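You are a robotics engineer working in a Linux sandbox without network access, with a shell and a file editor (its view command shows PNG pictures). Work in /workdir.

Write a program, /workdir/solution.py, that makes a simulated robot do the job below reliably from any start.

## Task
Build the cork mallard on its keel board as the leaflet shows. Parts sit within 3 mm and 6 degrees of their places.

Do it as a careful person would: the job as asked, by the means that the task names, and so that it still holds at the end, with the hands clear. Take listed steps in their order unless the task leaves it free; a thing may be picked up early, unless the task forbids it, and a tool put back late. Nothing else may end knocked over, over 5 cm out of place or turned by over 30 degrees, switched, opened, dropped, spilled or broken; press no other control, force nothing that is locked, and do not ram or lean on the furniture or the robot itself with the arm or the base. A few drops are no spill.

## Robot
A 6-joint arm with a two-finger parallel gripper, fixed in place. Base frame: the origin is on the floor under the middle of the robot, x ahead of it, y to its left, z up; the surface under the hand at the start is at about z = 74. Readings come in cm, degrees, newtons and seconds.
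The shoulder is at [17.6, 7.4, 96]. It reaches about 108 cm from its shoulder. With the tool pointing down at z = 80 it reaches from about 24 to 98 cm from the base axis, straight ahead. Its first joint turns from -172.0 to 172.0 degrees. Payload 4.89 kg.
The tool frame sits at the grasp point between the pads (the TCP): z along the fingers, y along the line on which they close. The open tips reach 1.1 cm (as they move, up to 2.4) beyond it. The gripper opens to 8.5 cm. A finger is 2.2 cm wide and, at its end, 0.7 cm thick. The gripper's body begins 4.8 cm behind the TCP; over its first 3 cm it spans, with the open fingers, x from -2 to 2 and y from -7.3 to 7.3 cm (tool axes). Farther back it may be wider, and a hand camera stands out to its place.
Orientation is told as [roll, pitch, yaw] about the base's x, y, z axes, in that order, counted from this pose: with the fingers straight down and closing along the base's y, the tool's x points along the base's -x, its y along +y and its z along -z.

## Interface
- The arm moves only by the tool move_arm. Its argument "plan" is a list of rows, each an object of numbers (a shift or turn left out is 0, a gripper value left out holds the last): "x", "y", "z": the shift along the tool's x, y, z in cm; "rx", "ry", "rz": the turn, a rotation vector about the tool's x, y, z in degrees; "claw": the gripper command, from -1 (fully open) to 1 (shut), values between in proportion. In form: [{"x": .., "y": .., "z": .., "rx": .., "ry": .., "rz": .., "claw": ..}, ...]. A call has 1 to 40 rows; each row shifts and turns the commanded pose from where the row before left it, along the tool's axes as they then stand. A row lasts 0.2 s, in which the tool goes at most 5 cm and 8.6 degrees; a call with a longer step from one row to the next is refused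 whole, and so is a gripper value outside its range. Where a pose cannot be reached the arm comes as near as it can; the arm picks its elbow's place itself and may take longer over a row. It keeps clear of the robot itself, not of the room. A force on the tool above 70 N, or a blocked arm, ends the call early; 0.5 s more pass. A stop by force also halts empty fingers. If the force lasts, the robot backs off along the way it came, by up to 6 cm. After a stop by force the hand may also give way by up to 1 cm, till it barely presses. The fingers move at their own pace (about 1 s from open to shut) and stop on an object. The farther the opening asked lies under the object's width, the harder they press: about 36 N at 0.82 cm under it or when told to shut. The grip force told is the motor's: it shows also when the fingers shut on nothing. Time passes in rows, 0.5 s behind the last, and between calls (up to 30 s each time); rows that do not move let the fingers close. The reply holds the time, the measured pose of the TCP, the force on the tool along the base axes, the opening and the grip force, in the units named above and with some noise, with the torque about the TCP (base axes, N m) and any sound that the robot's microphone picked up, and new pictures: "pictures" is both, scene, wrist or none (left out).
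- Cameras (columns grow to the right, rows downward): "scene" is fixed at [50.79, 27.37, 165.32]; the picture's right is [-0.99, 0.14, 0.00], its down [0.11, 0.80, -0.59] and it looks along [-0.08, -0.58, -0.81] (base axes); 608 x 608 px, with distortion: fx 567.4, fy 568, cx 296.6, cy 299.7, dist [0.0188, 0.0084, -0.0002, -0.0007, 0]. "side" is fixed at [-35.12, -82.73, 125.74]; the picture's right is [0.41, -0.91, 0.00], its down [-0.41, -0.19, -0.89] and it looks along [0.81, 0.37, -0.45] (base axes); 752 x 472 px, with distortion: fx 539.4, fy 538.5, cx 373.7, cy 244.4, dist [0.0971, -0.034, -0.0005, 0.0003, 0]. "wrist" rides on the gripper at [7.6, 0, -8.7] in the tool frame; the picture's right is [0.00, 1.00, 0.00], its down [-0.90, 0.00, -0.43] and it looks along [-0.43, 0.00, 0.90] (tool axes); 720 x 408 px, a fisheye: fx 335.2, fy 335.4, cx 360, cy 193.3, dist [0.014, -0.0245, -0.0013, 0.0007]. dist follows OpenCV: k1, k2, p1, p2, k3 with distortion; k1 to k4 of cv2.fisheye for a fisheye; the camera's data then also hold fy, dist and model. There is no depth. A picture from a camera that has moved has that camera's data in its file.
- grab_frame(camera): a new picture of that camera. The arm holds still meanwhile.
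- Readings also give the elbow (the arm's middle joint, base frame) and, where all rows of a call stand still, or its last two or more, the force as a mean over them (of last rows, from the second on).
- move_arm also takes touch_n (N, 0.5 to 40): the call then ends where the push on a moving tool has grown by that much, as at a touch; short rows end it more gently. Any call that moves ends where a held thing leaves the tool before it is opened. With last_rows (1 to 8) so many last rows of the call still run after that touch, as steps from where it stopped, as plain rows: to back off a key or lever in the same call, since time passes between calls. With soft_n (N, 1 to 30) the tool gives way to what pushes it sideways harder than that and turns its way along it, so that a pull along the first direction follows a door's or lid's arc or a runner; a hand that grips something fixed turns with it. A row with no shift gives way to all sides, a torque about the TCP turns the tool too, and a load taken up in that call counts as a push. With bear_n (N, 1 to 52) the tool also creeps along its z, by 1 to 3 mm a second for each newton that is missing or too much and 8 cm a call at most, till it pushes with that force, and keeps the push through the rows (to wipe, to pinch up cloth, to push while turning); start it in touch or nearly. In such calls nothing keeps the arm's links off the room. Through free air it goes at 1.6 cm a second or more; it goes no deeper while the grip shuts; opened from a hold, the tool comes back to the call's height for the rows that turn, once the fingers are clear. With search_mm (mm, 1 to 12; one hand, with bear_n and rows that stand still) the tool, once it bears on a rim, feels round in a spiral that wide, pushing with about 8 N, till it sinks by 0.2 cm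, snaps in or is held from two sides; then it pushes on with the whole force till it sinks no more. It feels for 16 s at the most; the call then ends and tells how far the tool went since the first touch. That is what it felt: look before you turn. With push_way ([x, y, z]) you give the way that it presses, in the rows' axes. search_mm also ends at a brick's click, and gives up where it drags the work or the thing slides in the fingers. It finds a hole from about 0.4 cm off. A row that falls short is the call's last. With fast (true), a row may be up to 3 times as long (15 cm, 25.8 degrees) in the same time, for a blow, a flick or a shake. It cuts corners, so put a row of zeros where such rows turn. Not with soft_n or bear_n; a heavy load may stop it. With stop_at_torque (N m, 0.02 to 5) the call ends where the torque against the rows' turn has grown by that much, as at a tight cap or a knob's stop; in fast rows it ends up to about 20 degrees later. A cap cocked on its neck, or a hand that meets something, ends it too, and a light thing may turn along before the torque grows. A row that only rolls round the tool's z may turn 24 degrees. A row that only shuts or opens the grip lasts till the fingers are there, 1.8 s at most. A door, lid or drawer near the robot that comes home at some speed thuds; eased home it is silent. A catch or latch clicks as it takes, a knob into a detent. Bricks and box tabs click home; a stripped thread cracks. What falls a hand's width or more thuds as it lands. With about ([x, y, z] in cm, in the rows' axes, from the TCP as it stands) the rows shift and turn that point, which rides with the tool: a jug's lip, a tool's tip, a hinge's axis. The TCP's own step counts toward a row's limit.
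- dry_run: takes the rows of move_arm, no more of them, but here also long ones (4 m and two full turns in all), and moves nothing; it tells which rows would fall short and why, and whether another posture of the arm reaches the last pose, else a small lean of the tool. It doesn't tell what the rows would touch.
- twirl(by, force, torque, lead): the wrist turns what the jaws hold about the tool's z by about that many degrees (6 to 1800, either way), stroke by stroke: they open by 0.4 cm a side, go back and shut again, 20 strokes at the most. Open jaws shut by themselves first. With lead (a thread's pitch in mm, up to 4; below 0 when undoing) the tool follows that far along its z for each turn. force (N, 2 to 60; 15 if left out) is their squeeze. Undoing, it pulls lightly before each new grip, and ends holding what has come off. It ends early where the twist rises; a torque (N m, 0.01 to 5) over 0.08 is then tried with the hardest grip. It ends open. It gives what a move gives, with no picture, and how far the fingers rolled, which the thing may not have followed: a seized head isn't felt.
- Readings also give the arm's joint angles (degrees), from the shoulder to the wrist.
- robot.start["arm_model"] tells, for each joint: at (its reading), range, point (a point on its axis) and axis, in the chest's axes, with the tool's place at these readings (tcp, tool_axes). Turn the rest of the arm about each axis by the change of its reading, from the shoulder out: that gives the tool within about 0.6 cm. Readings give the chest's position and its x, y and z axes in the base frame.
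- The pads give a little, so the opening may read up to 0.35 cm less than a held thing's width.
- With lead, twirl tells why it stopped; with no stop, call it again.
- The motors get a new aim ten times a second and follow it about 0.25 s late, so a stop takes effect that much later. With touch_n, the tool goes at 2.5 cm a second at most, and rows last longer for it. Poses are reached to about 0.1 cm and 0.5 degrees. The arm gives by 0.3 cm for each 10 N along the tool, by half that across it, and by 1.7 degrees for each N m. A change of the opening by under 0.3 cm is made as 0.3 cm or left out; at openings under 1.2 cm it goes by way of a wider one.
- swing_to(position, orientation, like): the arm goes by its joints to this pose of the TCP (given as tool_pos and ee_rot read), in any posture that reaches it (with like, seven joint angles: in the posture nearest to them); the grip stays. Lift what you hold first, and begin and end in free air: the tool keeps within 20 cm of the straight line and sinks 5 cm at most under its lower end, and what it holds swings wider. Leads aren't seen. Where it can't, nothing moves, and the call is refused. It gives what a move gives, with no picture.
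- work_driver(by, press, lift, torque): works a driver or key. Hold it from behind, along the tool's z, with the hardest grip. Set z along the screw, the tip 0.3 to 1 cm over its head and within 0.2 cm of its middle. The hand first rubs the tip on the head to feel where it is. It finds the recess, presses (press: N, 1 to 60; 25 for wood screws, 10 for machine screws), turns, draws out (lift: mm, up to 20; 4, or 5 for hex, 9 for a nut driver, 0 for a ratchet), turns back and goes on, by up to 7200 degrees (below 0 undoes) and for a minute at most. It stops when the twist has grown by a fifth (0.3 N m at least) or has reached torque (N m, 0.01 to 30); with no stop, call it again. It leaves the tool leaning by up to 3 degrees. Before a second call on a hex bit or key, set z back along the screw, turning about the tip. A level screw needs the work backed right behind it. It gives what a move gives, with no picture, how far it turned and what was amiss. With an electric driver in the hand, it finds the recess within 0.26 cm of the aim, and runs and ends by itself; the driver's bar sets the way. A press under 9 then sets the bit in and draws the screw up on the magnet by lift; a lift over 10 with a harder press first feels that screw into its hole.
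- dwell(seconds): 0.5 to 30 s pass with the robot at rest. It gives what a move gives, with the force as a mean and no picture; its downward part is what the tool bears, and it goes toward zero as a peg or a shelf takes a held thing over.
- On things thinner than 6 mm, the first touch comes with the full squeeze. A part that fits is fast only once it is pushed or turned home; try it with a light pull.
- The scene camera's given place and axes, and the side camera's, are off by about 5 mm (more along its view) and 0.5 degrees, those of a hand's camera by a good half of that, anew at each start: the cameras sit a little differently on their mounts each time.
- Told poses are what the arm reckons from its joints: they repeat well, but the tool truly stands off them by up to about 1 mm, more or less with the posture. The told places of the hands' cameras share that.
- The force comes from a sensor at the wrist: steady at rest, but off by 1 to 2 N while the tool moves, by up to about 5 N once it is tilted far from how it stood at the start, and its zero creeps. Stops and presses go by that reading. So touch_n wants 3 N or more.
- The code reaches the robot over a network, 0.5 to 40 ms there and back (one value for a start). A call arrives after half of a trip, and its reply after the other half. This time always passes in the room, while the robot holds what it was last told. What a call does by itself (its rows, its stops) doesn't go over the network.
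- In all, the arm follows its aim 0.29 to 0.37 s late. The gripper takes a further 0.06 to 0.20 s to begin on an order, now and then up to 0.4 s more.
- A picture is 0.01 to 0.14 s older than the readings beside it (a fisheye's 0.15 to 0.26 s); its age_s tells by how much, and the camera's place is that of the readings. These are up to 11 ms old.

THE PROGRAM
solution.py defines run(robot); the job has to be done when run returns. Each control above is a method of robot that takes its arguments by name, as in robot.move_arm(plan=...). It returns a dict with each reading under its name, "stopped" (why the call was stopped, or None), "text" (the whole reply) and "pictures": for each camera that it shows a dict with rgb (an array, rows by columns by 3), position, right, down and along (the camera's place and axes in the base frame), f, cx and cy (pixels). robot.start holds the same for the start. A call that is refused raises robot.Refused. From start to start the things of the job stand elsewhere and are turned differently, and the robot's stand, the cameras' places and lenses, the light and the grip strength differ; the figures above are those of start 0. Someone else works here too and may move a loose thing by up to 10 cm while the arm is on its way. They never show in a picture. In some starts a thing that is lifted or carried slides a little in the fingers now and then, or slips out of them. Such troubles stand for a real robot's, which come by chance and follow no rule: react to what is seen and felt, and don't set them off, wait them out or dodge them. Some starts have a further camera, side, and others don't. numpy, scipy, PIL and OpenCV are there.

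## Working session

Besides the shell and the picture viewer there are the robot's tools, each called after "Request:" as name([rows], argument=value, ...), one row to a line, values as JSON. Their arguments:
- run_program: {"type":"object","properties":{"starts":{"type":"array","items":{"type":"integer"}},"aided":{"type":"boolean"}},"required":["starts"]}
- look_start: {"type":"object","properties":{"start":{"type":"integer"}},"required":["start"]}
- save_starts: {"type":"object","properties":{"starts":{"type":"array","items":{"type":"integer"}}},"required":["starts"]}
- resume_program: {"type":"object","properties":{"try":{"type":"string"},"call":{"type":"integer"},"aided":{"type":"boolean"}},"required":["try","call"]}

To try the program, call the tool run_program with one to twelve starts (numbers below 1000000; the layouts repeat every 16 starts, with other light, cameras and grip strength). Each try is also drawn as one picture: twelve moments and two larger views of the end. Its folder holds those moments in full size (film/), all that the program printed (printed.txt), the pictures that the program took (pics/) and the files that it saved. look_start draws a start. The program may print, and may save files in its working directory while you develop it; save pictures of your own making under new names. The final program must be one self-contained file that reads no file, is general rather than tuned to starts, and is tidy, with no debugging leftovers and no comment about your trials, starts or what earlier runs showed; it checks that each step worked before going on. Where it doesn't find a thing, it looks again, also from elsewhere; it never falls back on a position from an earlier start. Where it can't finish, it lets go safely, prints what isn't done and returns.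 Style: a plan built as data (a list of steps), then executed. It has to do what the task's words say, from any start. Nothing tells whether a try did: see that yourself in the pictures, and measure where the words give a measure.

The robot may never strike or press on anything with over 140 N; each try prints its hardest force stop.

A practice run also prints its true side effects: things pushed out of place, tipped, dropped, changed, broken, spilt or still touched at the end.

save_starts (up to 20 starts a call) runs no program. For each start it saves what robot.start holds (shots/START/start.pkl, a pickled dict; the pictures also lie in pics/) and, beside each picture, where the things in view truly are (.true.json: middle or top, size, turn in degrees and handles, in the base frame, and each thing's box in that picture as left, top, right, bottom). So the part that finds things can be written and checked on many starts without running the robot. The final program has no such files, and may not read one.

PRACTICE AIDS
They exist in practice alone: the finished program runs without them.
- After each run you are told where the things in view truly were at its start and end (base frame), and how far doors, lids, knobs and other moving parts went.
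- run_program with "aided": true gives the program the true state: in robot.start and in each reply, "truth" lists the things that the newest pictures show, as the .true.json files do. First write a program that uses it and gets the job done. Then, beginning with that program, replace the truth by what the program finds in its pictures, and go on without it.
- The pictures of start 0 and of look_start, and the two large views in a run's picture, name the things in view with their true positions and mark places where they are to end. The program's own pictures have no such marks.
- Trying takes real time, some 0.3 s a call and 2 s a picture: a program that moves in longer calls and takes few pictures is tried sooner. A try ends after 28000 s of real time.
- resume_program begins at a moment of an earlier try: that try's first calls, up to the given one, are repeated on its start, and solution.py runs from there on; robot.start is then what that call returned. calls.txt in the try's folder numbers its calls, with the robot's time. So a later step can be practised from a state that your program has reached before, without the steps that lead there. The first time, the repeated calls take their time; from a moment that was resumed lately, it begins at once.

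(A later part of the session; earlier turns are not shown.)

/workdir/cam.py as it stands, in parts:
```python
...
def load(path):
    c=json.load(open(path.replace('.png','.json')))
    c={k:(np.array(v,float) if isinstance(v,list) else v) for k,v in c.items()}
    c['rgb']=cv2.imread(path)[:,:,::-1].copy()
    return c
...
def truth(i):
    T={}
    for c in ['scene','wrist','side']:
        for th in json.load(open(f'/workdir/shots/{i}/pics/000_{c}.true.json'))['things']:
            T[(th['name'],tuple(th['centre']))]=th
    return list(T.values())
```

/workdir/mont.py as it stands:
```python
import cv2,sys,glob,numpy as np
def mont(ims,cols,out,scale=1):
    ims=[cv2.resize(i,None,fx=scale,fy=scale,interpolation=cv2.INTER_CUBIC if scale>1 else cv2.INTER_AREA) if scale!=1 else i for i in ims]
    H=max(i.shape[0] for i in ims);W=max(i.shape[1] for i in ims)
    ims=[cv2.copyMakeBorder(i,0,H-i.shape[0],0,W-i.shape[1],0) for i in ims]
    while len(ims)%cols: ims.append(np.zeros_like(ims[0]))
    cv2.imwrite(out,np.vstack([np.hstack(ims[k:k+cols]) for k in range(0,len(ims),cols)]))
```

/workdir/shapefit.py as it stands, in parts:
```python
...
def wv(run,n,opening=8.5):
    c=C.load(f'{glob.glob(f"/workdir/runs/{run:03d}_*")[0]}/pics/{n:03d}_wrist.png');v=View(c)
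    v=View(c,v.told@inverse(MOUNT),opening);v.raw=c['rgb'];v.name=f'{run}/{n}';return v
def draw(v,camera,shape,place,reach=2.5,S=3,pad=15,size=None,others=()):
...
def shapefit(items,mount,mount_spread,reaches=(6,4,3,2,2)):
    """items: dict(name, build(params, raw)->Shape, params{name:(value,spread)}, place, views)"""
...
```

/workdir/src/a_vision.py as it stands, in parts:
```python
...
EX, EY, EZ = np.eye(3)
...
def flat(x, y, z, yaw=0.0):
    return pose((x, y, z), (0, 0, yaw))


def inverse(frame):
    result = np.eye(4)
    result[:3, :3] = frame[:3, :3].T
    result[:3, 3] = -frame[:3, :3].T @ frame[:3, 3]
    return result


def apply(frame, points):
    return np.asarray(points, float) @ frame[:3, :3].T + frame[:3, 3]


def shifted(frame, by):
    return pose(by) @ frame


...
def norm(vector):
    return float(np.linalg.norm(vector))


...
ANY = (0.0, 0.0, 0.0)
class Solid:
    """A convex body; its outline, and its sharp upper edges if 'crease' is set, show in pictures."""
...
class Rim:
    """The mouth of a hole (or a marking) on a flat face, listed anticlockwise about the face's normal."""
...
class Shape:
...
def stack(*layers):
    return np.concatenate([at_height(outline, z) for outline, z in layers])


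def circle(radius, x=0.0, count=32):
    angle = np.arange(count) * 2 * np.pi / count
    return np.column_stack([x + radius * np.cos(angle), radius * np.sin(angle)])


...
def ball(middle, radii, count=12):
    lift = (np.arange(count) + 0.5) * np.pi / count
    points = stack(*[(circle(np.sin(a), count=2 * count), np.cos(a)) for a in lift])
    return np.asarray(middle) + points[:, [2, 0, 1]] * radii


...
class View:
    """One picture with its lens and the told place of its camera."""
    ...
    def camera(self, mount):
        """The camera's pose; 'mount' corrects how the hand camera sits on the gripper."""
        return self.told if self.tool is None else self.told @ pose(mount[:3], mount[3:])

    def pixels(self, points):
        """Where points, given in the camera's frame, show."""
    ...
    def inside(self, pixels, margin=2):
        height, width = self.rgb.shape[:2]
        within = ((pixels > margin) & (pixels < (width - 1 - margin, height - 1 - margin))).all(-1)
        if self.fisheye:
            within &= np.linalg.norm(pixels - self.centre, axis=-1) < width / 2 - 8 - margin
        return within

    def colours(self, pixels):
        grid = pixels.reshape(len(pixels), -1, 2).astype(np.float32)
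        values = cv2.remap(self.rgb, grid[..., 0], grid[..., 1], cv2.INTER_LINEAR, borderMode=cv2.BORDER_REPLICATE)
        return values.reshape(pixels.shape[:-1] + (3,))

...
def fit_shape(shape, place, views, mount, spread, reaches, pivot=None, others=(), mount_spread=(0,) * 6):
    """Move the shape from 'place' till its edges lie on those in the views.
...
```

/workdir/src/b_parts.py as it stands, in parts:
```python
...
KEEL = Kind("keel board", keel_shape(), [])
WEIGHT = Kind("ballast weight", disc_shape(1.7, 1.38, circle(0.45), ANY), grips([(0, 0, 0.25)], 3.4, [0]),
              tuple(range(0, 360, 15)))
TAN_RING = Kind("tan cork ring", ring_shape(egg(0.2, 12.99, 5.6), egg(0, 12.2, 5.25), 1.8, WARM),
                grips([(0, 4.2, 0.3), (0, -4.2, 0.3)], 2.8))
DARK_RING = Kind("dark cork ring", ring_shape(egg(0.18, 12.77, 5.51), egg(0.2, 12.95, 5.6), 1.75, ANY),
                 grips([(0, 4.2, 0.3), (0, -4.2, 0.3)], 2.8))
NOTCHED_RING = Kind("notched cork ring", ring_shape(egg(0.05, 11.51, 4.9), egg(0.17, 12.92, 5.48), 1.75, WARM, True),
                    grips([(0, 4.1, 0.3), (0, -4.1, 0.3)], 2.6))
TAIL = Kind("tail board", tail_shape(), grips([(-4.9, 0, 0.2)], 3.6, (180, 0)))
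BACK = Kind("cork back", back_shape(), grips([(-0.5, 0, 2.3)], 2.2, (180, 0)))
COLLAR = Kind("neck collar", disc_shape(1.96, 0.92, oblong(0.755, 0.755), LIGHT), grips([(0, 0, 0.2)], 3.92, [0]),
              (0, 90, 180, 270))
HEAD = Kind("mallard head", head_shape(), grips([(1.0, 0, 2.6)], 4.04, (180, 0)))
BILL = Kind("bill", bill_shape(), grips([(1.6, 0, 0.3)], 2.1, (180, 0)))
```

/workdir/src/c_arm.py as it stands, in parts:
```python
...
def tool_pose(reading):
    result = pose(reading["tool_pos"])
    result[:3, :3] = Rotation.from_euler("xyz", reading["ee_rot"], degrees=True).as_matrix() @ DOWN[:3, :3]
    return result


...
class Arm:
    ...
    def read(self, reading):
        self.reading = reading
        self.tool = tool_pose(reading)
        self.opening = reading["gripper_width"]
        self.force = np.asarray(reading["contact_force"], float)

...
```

View /workdir/runs/007_start2/film.png

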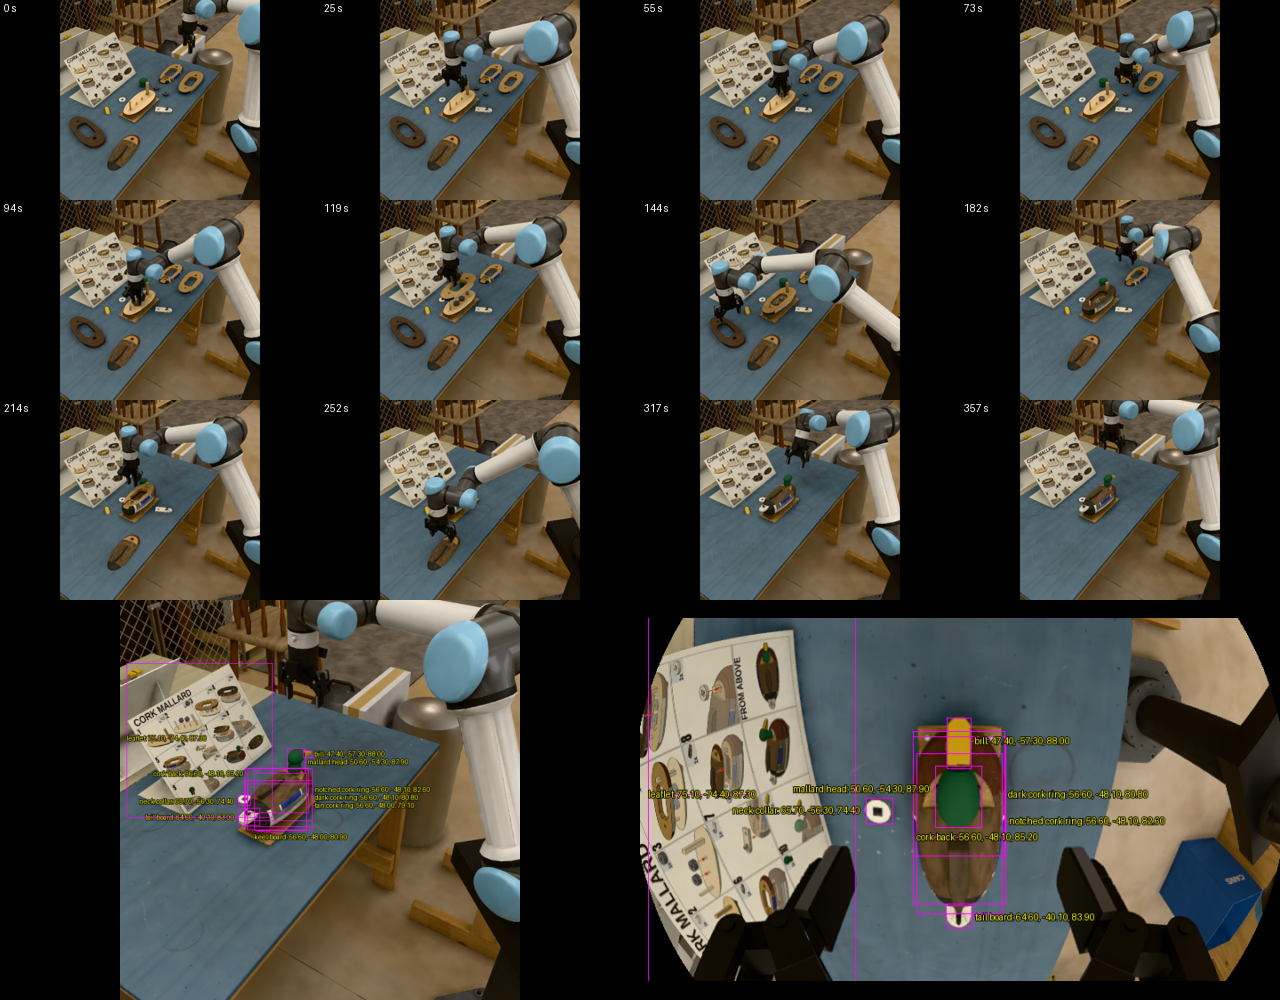

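```bash
cd /workdir && ls runs/007_start2/o*.jpg | tail -1; python -c "
from mont import *
fs=sorted(glob.glob('runs/007_start2/o*.jpg'))[-9:]
ims=[cv2.imread(f)[0:760,420:1020] for f in fs]
fs=sorted(glob.glob('runs/007_start3/o*.jpg'))
ims+=[cv2.imread(fs[i])[0:760,420:1020] for i in (37,38,39)]
mont(ims,4,'v/a.png',0.8)"; sed -n '/== cork back/,/== neck/p' runs/007_start3/printed.txt | cut -c1-170 | tail -16
```

```text
runs/007_start2/o053.jpg
    d [-0.03 -0.04 -0.04] [-0.2  0.1 -0.1] 19 {} 242.7 [60.64, -44.04, 92.42] [0.3, 0.8, 45.0] F [0.2, -0.1, -1.3] w 2.48 25.1 None []
    d [-0.02 -0.03 -0.03] [-0.2  0.1 -0.1] 2 {'pictures': 'wrist'} 243.8 [60.65, -44.03, 92.43] [0.3, 0.8, 45.0] F [0.0, -0.2, -1.3] w 2.48 24.7 None []
 hover [ 0.02  0.   -0.01] [ 0.  -0.1  0. ] 0.9565867545077563
    d [-0.   -0.02 -0.08] [-0.2  0.2 -0.1] 2 {} 244.9 [60.67, -44.02, 91.79] [0.3, 0.8, 45.0] F [-0.5, -0.1, -1.0] w 2.48 24.6 None []
err [0.04 0.02 3.57] [ 0.1 -0.3 -0.1]
    d [0.11 0.03 2.45] [-0.   0.2 -0.2] 18 {'touch_n': 8} 247.5 [60.78, -43.97, 90.07] [0.5, 0.7, 44.9] F [2.0, 2.3, 0.3] w 2.48 25.3 stopped in row 10: the force on the 
end [-0.08  0.04  1.85] [-0.1 -0.2 -0.2]
    d [0.   0.   0.01] [ 0.1 -0.  -0. ] 2 {'pictures': 'wrist'} 248.6 [60.78, -43.97, 90.08] [0.6, 0.6, 44.9] F [1.9, 2.4, 0.4] w 2.48 24.9 None []
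 seated [ 0.29 -0.01  0.22] [-0.1 -7.2  0.1] 0.9513731698030111
end [0.2  0.02 2.08] [-0.4 -7.3 -0.1]
    d [-0.09 -0.04 -0.02] [ 0.1 -0.  -0. ] 3 {} 250.3 [60.69, -44.01, 90.05] [0.6, 0.6, 44.9] F [-0.1, -0.6, -0.9] w 3.53 0.1 None []
    d [-0.1  -0.05  0.02] [ 0.1 -0.1  0. ] 3 {} 251.6 [60.68, -44.02, 96.09] [0.5, 0.6, 44.9] F [0.4, 0.4, -1.1] w 3.53 0.1 None []
    d [-0.1  -0.05  0.01] [ 0.1 -0.  -0. ] 1 {} 253.3 [60.68, -44.02, 96.08] [0.6, 0.6, 44.9] F [0.2, 0.5, -0.9] w 8.5 0.1 None []
    d [-0.1  -0.05  0.01] [ 0.1 -0.  -0. ] 2 {'pictures': 'wrist'} 254.4 [60.68, -44.02, 96.08] [0.6, 0.6, 44.9] F [0.4, 0.5, -1.1] w 8.5 0.0 None []
done [ 0.12 -0.   -0.21] [ 0.2  0.3 -0.3] 0.6683152517033558
== neck collar
```

View /workdir/v/a.png

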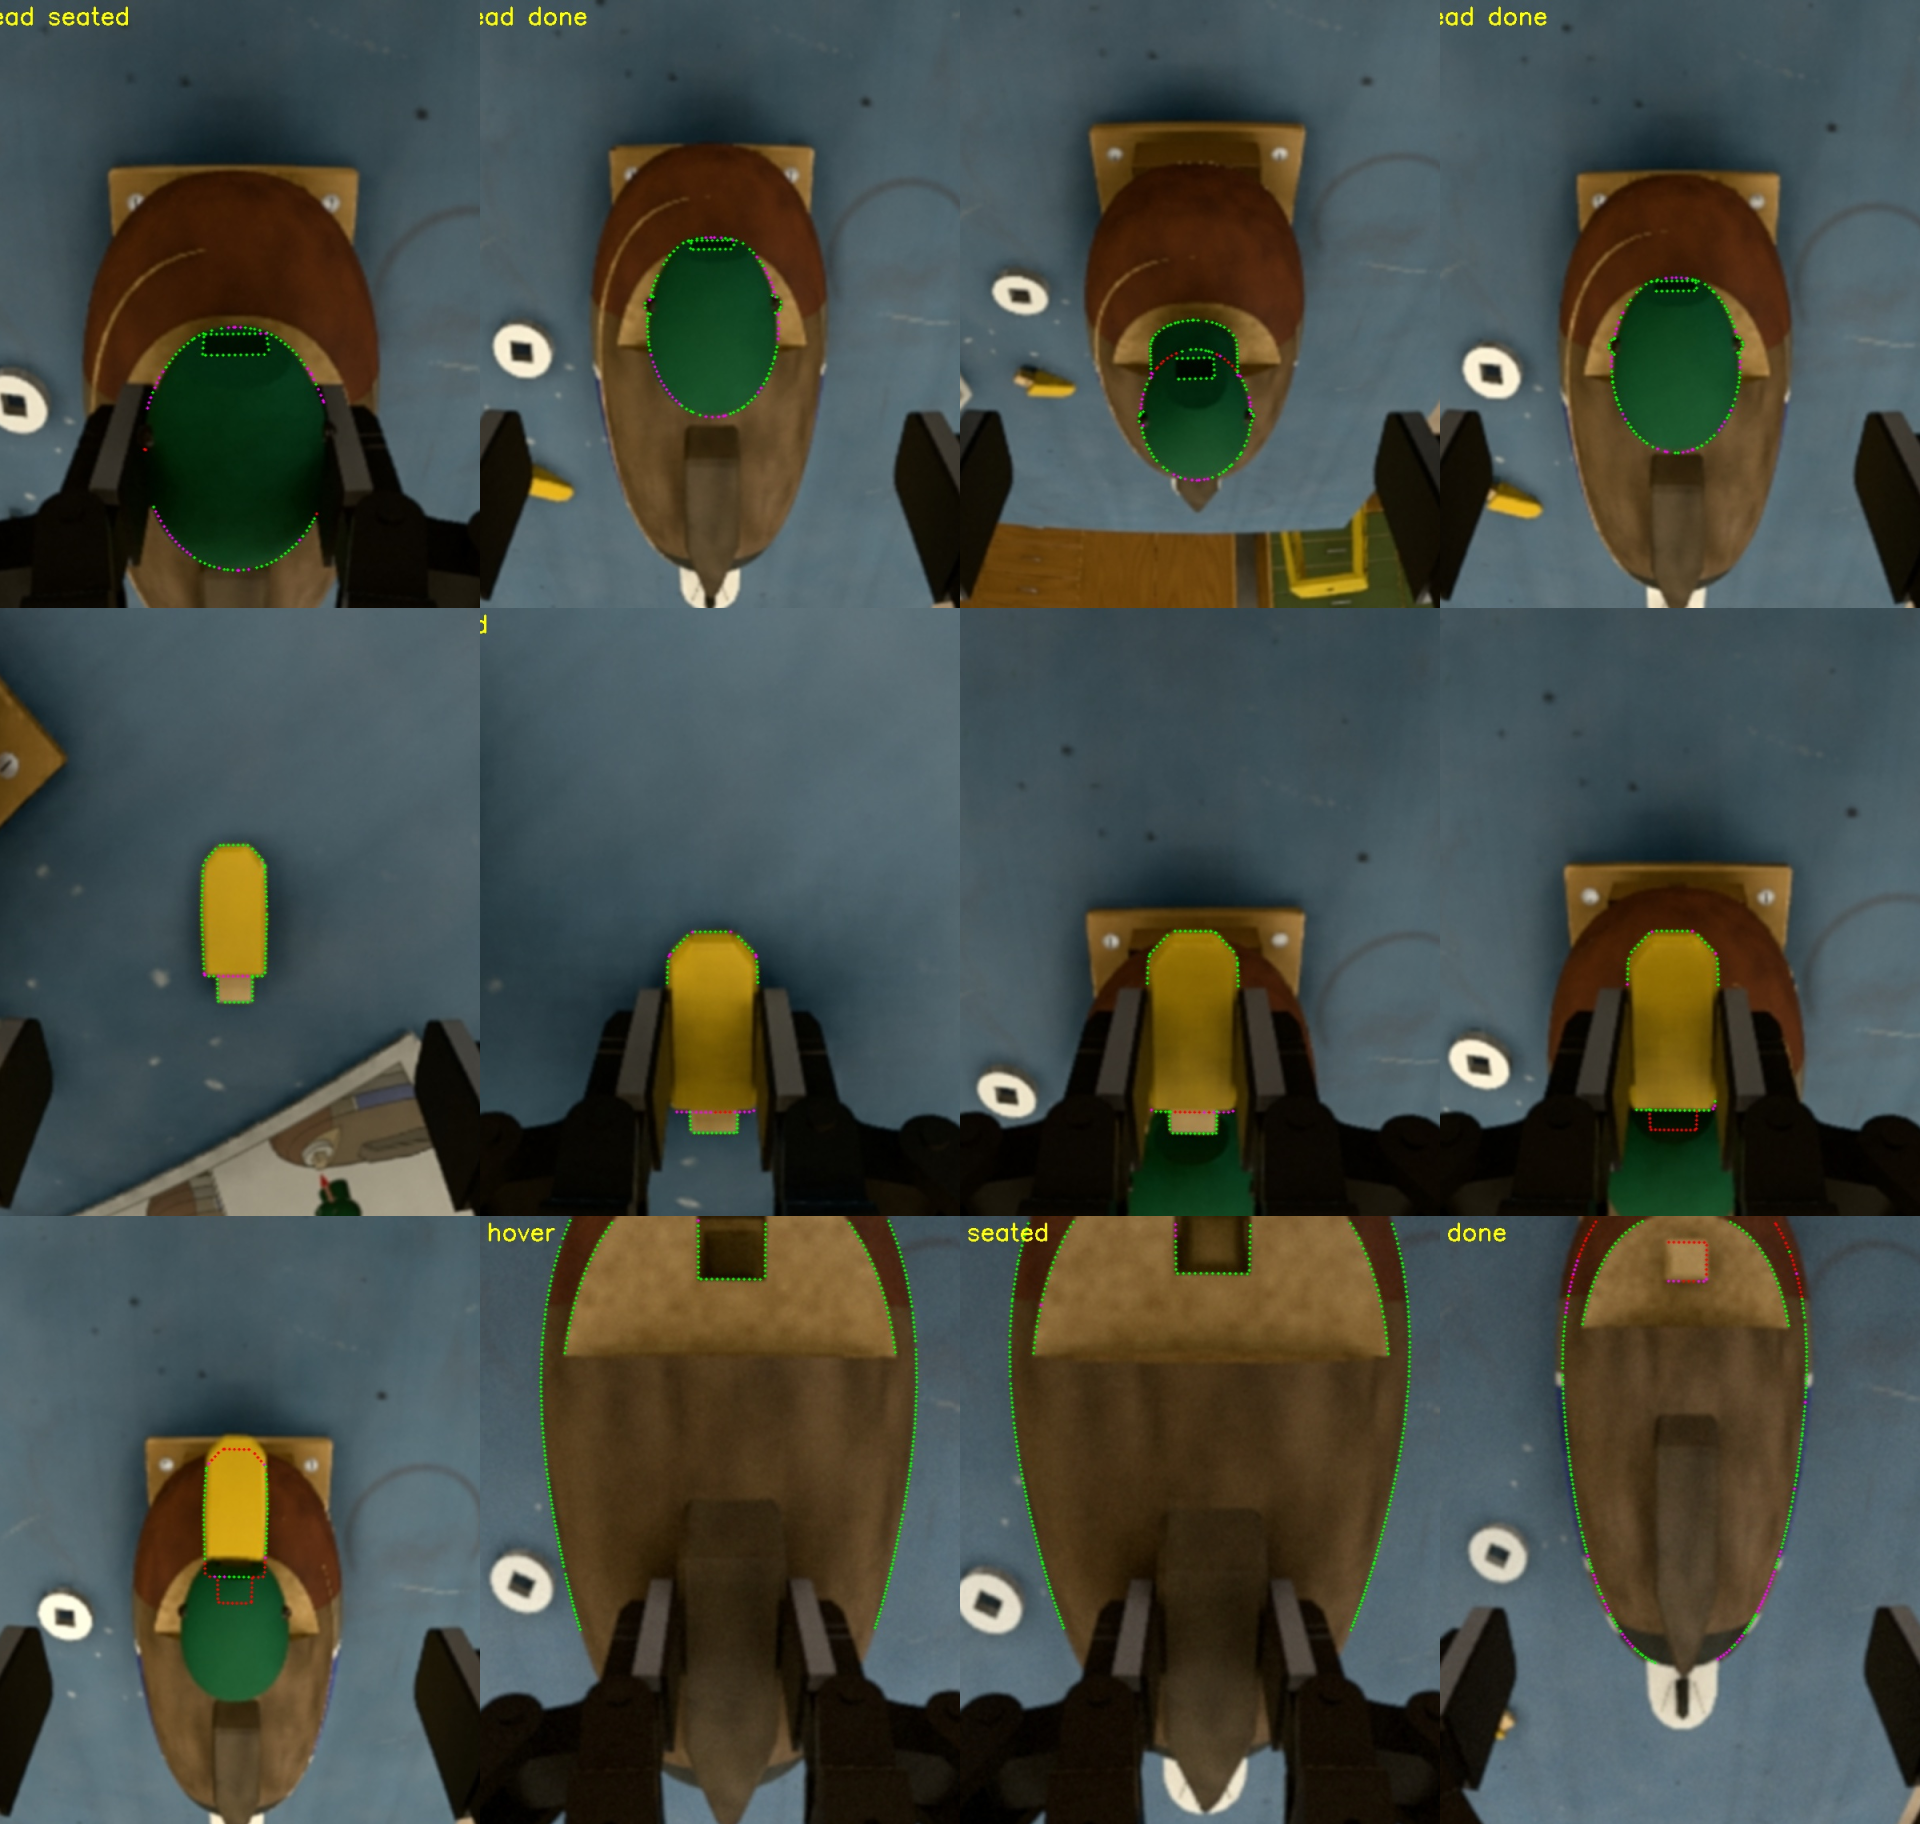

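```bash
cd /workdir && cat > col.py <<'EOF'
import numpy as np,pickle,cam,cv2
exec(open('src/a_vision.py').read()+open('src/b_parts.py').read()+open('src/c_arm.py').read())
np.set_printoptions(suppress=True,linewidth=200,precision=2)
kinds={k.name:k for k in (KEEL,WEIGHT,TAN_RING,DARK_RING,NOTCHED_RING,TAIL,BACK,COLLAR,HEAD,BILL)}
off={'tail board':3.15,'mallard head':-.7,'bill':-1.3}
ring=[(x,y,1.75) for x,y in ((0,4),(0,-4),(3,4),(3,-4),(-3,3.8),(-3,-3.8),(7,2.4),(7,-2.4),(10,0))]
spots={'keel board':[(x,y,0) for x in (-5,0,5) for y in (-3,3)],'ballast weight':[(1.05*np.cos(a),1.05*np.sin(a),1.4) for a in range(6)],
'tan cork ring':ring,'dark cork ring':ring,'notched cork ring':ring,'tail board':[(x,y,1) for x in (-1,-2) for y in (-1,1)],'cork back':[(x,y,1.7) for x in (-4,0,4) for y in (-3,3)],
'neck collar':[(1.35,0,.9),(-1.35,0,.9),(0,1.35,.9),(0,-1.35,.9)],'mallard head':[(x,y,4) for x in (0,1.5) for y in (-.8,.8)],'bill':[(x,0,1) for x in (.8,1.5,2.2)]}
data=[]
for i in range(16):
    st=pickle.load(open(f'shots/{i}/start.pkl','rb'));T=cam.truth(i)
    for cn,pic in st['pictures'].items():
        v=View(pic,tool_pose(st),8.5) if cn=='wrist' else View(pic)
        C=v.camera(np.zeros(6));rows=[];tab=[]
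        for t in T:
            if t['name'] not in kinds: continue
            k=kinds[t['name']];pl=flat(*t['centre'][:2],78.2 if k is KEEL else 74,t['yaw'])@flat(off.get(k.name,0),0,0)
            f=fit_shape(k.shape,pl,[v],np.zeros(6),(1,1,0,0,0,1),(8,5,3,2))
            if f.score<.55: continue
            px=v.pixels(apply(inverse(C)@f.place,spots[k.name]))
            if not v.inside(px).all(): continue
            rows.append((k.name,np.median(v.colours(px),0)))
            h=[(f.place[0,3]+9*np.cos(a),f.place[1,3]+9*np.sin(a),74) for a in np.arange(20)*.314]
            px=v.pixels(apply(inverse(C),h));c=v.colours(px)[v.inside(px)];tab+=list(c[c[:,2]>c[:,0]*1.15])
        if not tab: continue
        tb=np.median(tab,0)
        data+=[(i,cn,n,c,tb) for n,c in rows]+[(i,cn,'table',c,tb) for c in tab[::5]]
        print(i,cn,tb,len(rows))
pickle.dump(data,open('v/col.pkl','wb'))
def feat(c):
    l=np.log(c+8);return np.stack([l.mean(-1),l[...,0]-l[...,2],l[...,1]-(l[...,0]+l[...,2])/2],-1)
for n in list(kinds)+['table']:
    c=np.array([d[3] for d in data if d[2]==n]);tb=np.array([d[4] for d in data if d[2]==n])
    print(f'{n:18}',len(c),np.median(c,0).round(),'abs',*np.percentile(feat(c),[2,50,98],axis=0).T,'rel',*np.percentile(feat(c)-feat(tb),[2,50,98],axis=0).T)
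EOF
time python col.py
```

```text
0 scene [ 68.96  91.05 103.48] 1
0 wrist [ 89.91 112.7  126.23] 9
0 side [ 68.9   89.33 100.47] 10
1 scene [ 74.66  98.   116.4 ] 9
1 wrist [ 83.14 113.61 136.92] 7
1 side [ 74.66  98.49 117.62] 10
2 scene [ 88.6  108.41 114.96] 9
2 wrist [ 79.45  96.83 103.28] 7
2 side [74.81 90.96 97.06] 11
3 scene [ 80.3   97.   104.39] 11
3 wrist [ 87.11 106.31 116.51] 6
3 side [ 95.63 113.95 120.91] 9
4 scene [ 90.75 115.47 131.86] 10
4 wrist [ 93.61 114.36 127.8 ] 7
4 side [ 84.51  99.96 107.34] 10
5 scene [ 87.11 109.74 125.96] 11
5 wrist [ 93.91 119.08 136.61] 9
5 side [ 79.07 105.04 124.52] 11
6 scene [ 88.26 106.93 118.24] 10
6 wrist [108.95 137.21 156.25] 7
6 side [ 99.97 123.64 138.05] 10
7 scene [ 82.27 105.21 117.33] 8
7 wrist [71.91 85.58 94.81] 4
7 side [ 97.76 112.99 117.42] 10
8 scene [ 84.43 100.51 111.45] 4
8 wrist [ 80.82  99.74 110.01] 8
8 side [ 78.73 101.61 116.41] 9
9 scene [ 92.67 112.16 125.27] 1
9 wrist [ 81.36 102.72 115.28] 6
9 side [ 82.51 103.57 115.2 ] 10
10 scene [ 82.19 103.37 116.96] 10
10 wrist [ 89.65 106.12 116.93] 3
10 side [ 88.98 108.22 121.59] 10
11 scene [ 67.44  91.02 112.49] 4
11 wrist [57.97 74.85 88.12] 10
11 side [54.83 78.63 97.49] 11
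12 scene [ 76.84  95.9  104.83] 10
12 wrist [ 81.9  101.67 109.34] 7
12 side [84.5  95.54 98.57] 9
13 scene [ 69.32  91.29 104.36] 7
13 wrist [ 69.33  90.51 103.71] 8
13 side [69.55 83.07 92.12] 11
14 scene [ 90.81 114.32 124.47] 10
14 wrist [ 90.6  110.33 118.57] 6
14 side [ 84.65 101.7  110.67] 10
15 scene [ 81.12 100.39 110.98] 11
15 wrist [ 85.54 106.2  120.31] 9
15 side [105.99 132.9  149.15] 10
keel board         23 [231. 201. 149.] abs [5.08 5.29 5.43] [0.31 0.42 0.55] [0.06 0.07 0.12] rel [0.54 0.62 0.72] [0.66 0.74 0.83] [0.01 0.02 0.06]
ballast weight     73 [106. 105. 105.] abs [4.35 4.73 5.05] [-0.15  0.04  0.18] [-0.02 -0.    0.02] rel [-0.14  0.03  0.27] [0.26 0.32 0.42] [-0.07 -0.05 -0.04]
tan cork ring      35 [173. 134.  81.] abs [4.68 4.89 5.07] [0.55 0.71 0.88] [0.09 0.11 0.16] rel [0.13 0.22 0.28] [0.94 1.   1.12] [0.05 0.07 0.1 ]
dark cork ring     41 [77. 58. 39.] abs [3.83 4.17 4.45] [0.4  0.58 0.78] [0.   0.04 0.08] rel [-0.58 -0.5  -0.45] [0.78 0.88 1.01] [-0.04 -0.01  0.02]
notched cork ring  36 [176. 138.  85.] abs [4.6  4.91 5.07] [0.44 0.67 0.87] [0.04 0.11 0.16] rel [0.11 0.23 0.28] [0.79 0.98 1.11] [0.01 0.06 0.1 ]
tail board         42 [227. 218. 197.] abs [5.19 5.39 5.54] [-0.    0.14  0.26] [0.01 0.03 0.05] rel [0.58 0.73 0.86] [0.39 0.44 0.51] [-0.04 -0.02 -0.01]
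cork back          40 [95. 74. 48.] abs [3.94 4.36 4.66] [0.36 0.56 0.8 ] [0.03 0.07 0.12] rel [-0.76 -0.3  -0.19] [0.72 0.89 1.06] [-0.02  0.02  0.07]
neck collar        41 [236. 230. 213.] abs [5.28 5.45 5.57] [-0.02  0.09  0.2 ] [0.   0.02 0.05] rel [0.63 0.78 0.88] [0.31 0.39 0.46] [-0.05 -0.03 -0.02]
mallard head       36 [24. 79. 44.] abs [3.5  3.98 4.21] [-0.93 -0.48 -0.38] [0.65 0.74 0.89] rel [-0.96 -0.72 -0.59] [-0.48 -0.2  -0.1 ] [0.61 0.7  0.84]
bill               33 [212. 173.  38.] abs [4.44 4.8  4.99] [0.83 1.62 1.98] [0.32 0.58 0.76] rel [-0.08  0.12  0.26] [1.3  1.91 2.29] [0.27 0.53 0.7 ]
table              951 [ 81. 102. 113.] abs [3.97 4.67 4.93] [-0.54 -0.31 -0.15] [0.03 0.05 0.12] rel [-0.71 -0.    0.12] [-0.14 -0.01  0.14] [-0.02  0.    0.08]
real	0m4.652s
user	0m4.628s
sys	0m0.116s
```

```bash
cd /workdir && cat > m4.py <<'EOF'
from shapefit import *
S=.3
def pp(**k): return {a:(b if isinstance(b,tuple) else (b,S)) for a,b in k.items()}
def leaf(w,y0,z0,y1,z1):
    return Shape(Solid([(s*w,y+d,z-d*.58) for s in (-1,1) for y,z in ((y0,z0),(y1,z1)) for d in (0,.1)],(0.6,0,0)))
mount=np.load('mount0.npy')
views=[wv(3,n) for n in (0,3,5,6,7,9,10,14,19,23,104)]
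pl=flat(76.7,-66.6,74,-139)@flat(0,-7.5,0)
items=[dict(name='leaf',build=leaf,params=pp(w=(20.7,1),y0=(0,0),z0=(.4,1),y1=(15,2),z1=(26,2)),place=pl,spread=[1,1,0,0,0,2],views=views)]
shapefit(items,mount,[.0001]*6,(25,16,10,8,6,4,3,2,2))
it=items[0]
ims=[draw(v,v.camera(mount),it['shape'],it['place'],size=620) for v in (views[0],views[1],views[3],views[5],views[8],views[10])]
mont(ims,3,'v/a.png')
EOF
python m4.py
```

```text
mount [-0.038 -0.181  0.766  0.004  0.16   0.061] median 0.253
leaf [ 70.5  -59.35  74.  ] [  -0.     -0.   -139.42] {'w': 21.004, 'y0': 0.0, 'z0': 0.555, 'y1': 14.95, 'z1': 26.643}
```

View /workdir/v/a.png

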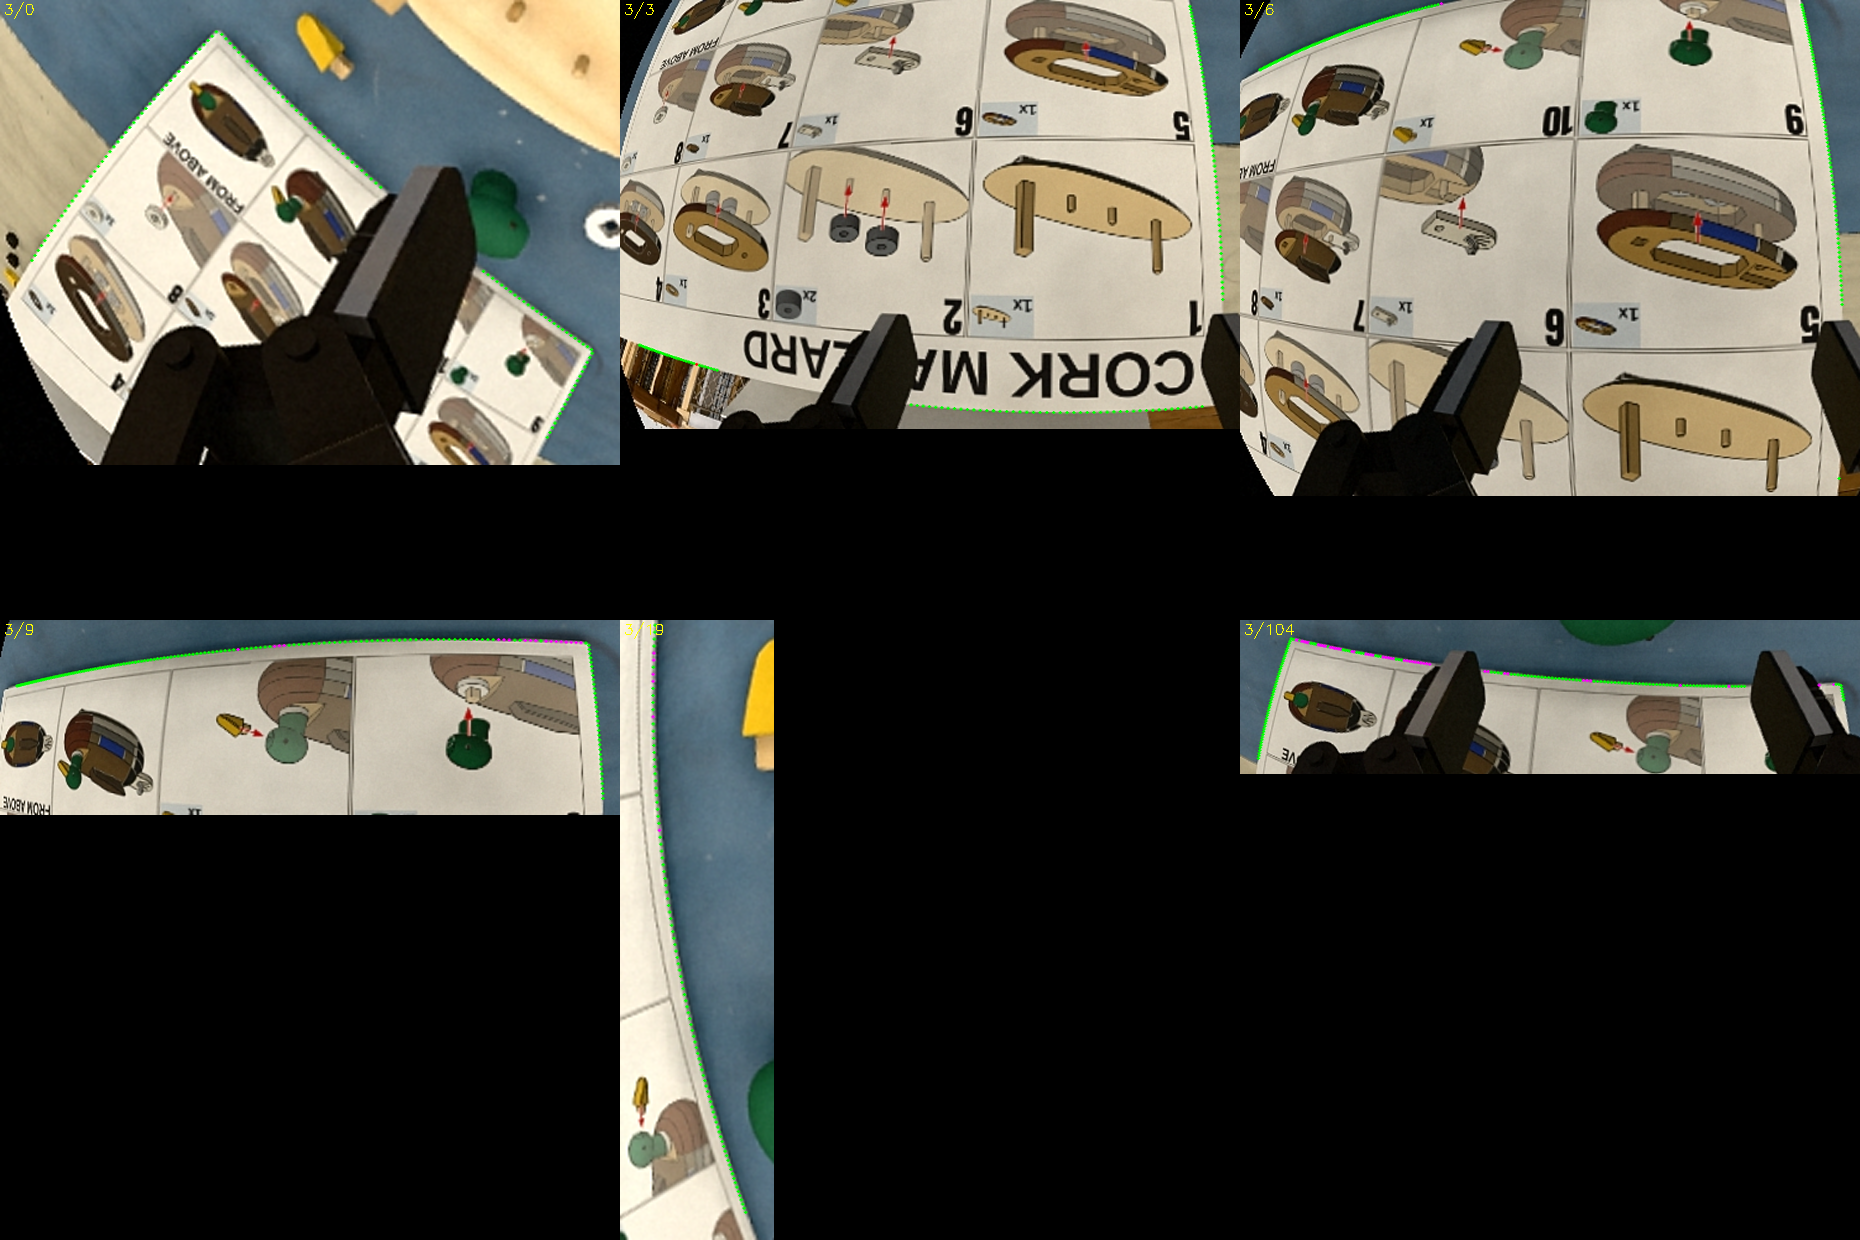

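```bash
cd /workdir && cat > hz.py <<'EOF'
from shapefit import *
import glob
def crop(v,mount,P,r=5.0):
    C=v.camera(mount);q=apply(inverse(C),[P]);p=v.pixels(q)[0];R=int(r*335/norm(q))
    im=cv2.getRectSubPix(v.raw[:,:,::-1].copy(),(2*R,2*R),tuple(p));im=(255*(im/255.)**.6).astype(np.uint8)
    return cv2.resize(im,(460,460),interpolation=cv2.INTER_CUBIC)
m=np.load('mount0.npy')
ims=[crop(wv(r,n),m,(68.5,-50.8,77)) for r,n in ((3,100),(3,104),(3,108),(4,69),(4,71),(4,72),(4,76),(4,80))]
mont(ims,4,'v/a.png')
EOF
python hz.py
```

```text
(no output)
```

View /workdir/v/a.png

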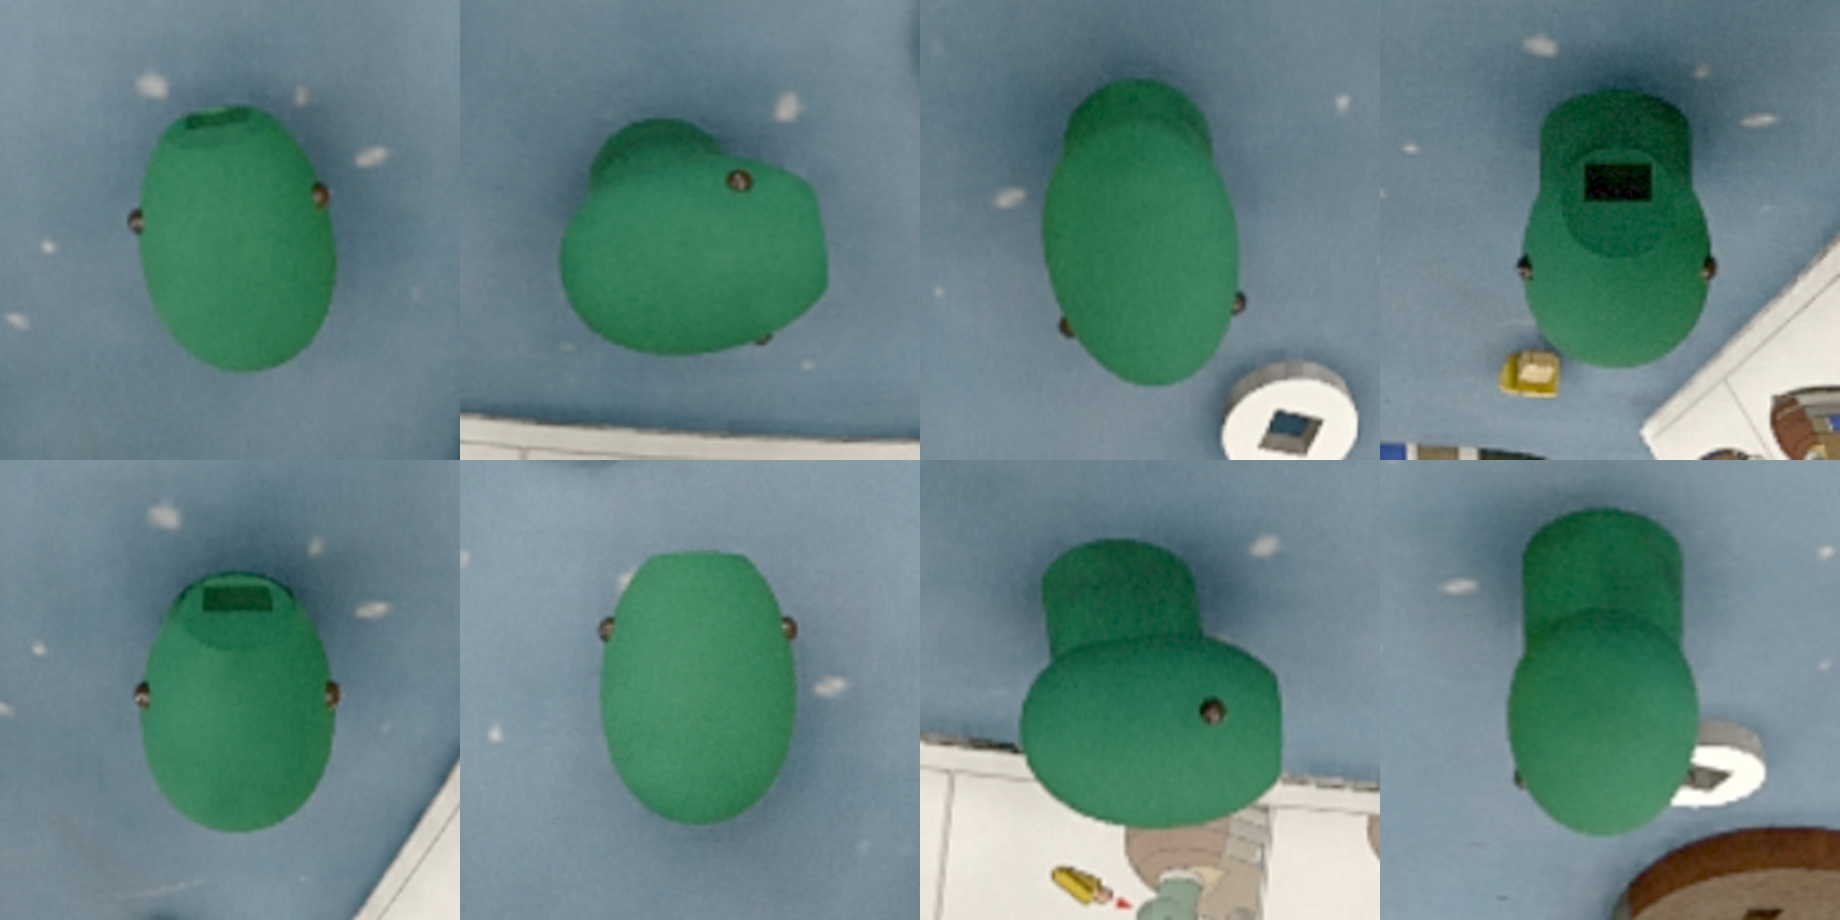

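```bash
cd /workdir && cat > m5.py <<'EOF'
from shapefit import *
S=.3
def pp(**k): return {a:(b if isinstance(b,tuple) else (b,S)) for a,b in k.items()}
def head(r0,r1,cx,cz,a,b,c,fx,sw,sh,sz,ex,ey,ez,er,n,tone=ANY):
    pts=[]
    top=(fx-cx)/a
    for t in np.linspace(-1.5,1,18):
        s=np.sin(t) if t<=0 else t*top
        k=(1-abs(s)**n)**(1/n)
        pts.append(np.column_stack([np.full(32,cx+a*s),circle(k)*(b,c)+(0,cz)]))
    face=pts[-1]
    return Shape(Solid(np.concatenate(pts),tone),Solid(stack((circle(r0),0),(circle(r1),3)),tone,keep=lambda p:p[:,2]<2.5),
       Solid(ball((ex,ey,ez),(er,er,er),5),(0.3,-1.2,0)),Solid(ball((ex,-ey,ez),(er,er,er),5),(0.3,-1.2,0)),
       Rim([(fx,-sw,sz-sh),(fx,sw,sz-sh),(fx,sw,sz+sh),(fx,-sw,sz+sh)],(0,1.5,0),(0,1.5,0),EX))
A=lambda c,yaw,x:flat(c[0],c[1],74,yaw)@flat(x,0,0)
hp=lambda:pp(r0=1.83,r1=1.68,cx=.85,cz=3.83,a=2.95,b=2,c=2.1,fx=3.42,sw=.63,sh=.43,sz=3.45,ex=1.95,ey=1.75,ez=4.4,er=.25,n=(2.2,1))
hv=[wv(3,n) for n in (14,19,100,104,108)]+[wv(4,n) for n in (69,71,72,76,80)]
items=[dict(name='head',jit=.02,build=lambda tone=tone,**k:head(**k,tone=tone),params=hp(),place=A((68.6,-50.9),54,-.7),views=hv) for tone in (ANY,(-.5,0,-.7),(-.8,.5,-.5))]
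mount=np.load('mount0.npy')
mount=shapefit(items,mount,[.0001]*6,(8,6,4,3,2,2,2))
mont([draw(v,shifted(v.camera(mount),it['J'][v.name]),it['shape'],it['place'],size=310) for it in items for v in it['views'][-6:]][:24],6,'v/a.png')
EOF
python m5.py
```

```text
mount [-0.038 -0.181  0.766  0.004  0.16   0.061] median 0.224
head [ 68.22 -51.49  74.  ] [ 0.    0.   54.35] {'r0': 1.848, 'r1': 1.697, 'cx': 0.843, 'cz': 3.813, 'a': 2.899, 'b': 2.027, 'c': 2.148, 'fx': 3.416, 'sw': 0.64, 'sh': 0.418, 'sz': 3.446, 'ex': 1.925, 'ey': 1.722, 'ez': 4.489, 'er': 0.274, 'n': 2.2}
head [ 68.22 -51.49  74.  ] [ 0.    0.   54.33] {'r0': 1.848, 'r1': 1.692, 'cx': 0.834, 'cz': 3.813, 'a': 2.892, 'b': 2.028, 'c': 2.146, 'fx': 3.415, 'sw': 0.639, 'sh': 0.42, 'sz': 3.444, 'ex': 1.923, 'ey': 1.73, 'ez': 4.489, 'er': 0.27, 'n': 2.2}
head [ 68.22 -51.49  74.  ] [ 0.    0.   54.32] {'r0': 1.846, 'r1': 1.69, 'cx': 0.836, 'cz': 3.818, 'a': 2.887, 'b': 2.023, 'c': 2.136, 'fx': 3.417, 'sw': 0.633, 'sh': 0.42, 'sz': 3.444, 'ex': 1.922, 'ey': 1.721, 'ez': 4.489, 'er': 0.274, 'n': 2.211}
```

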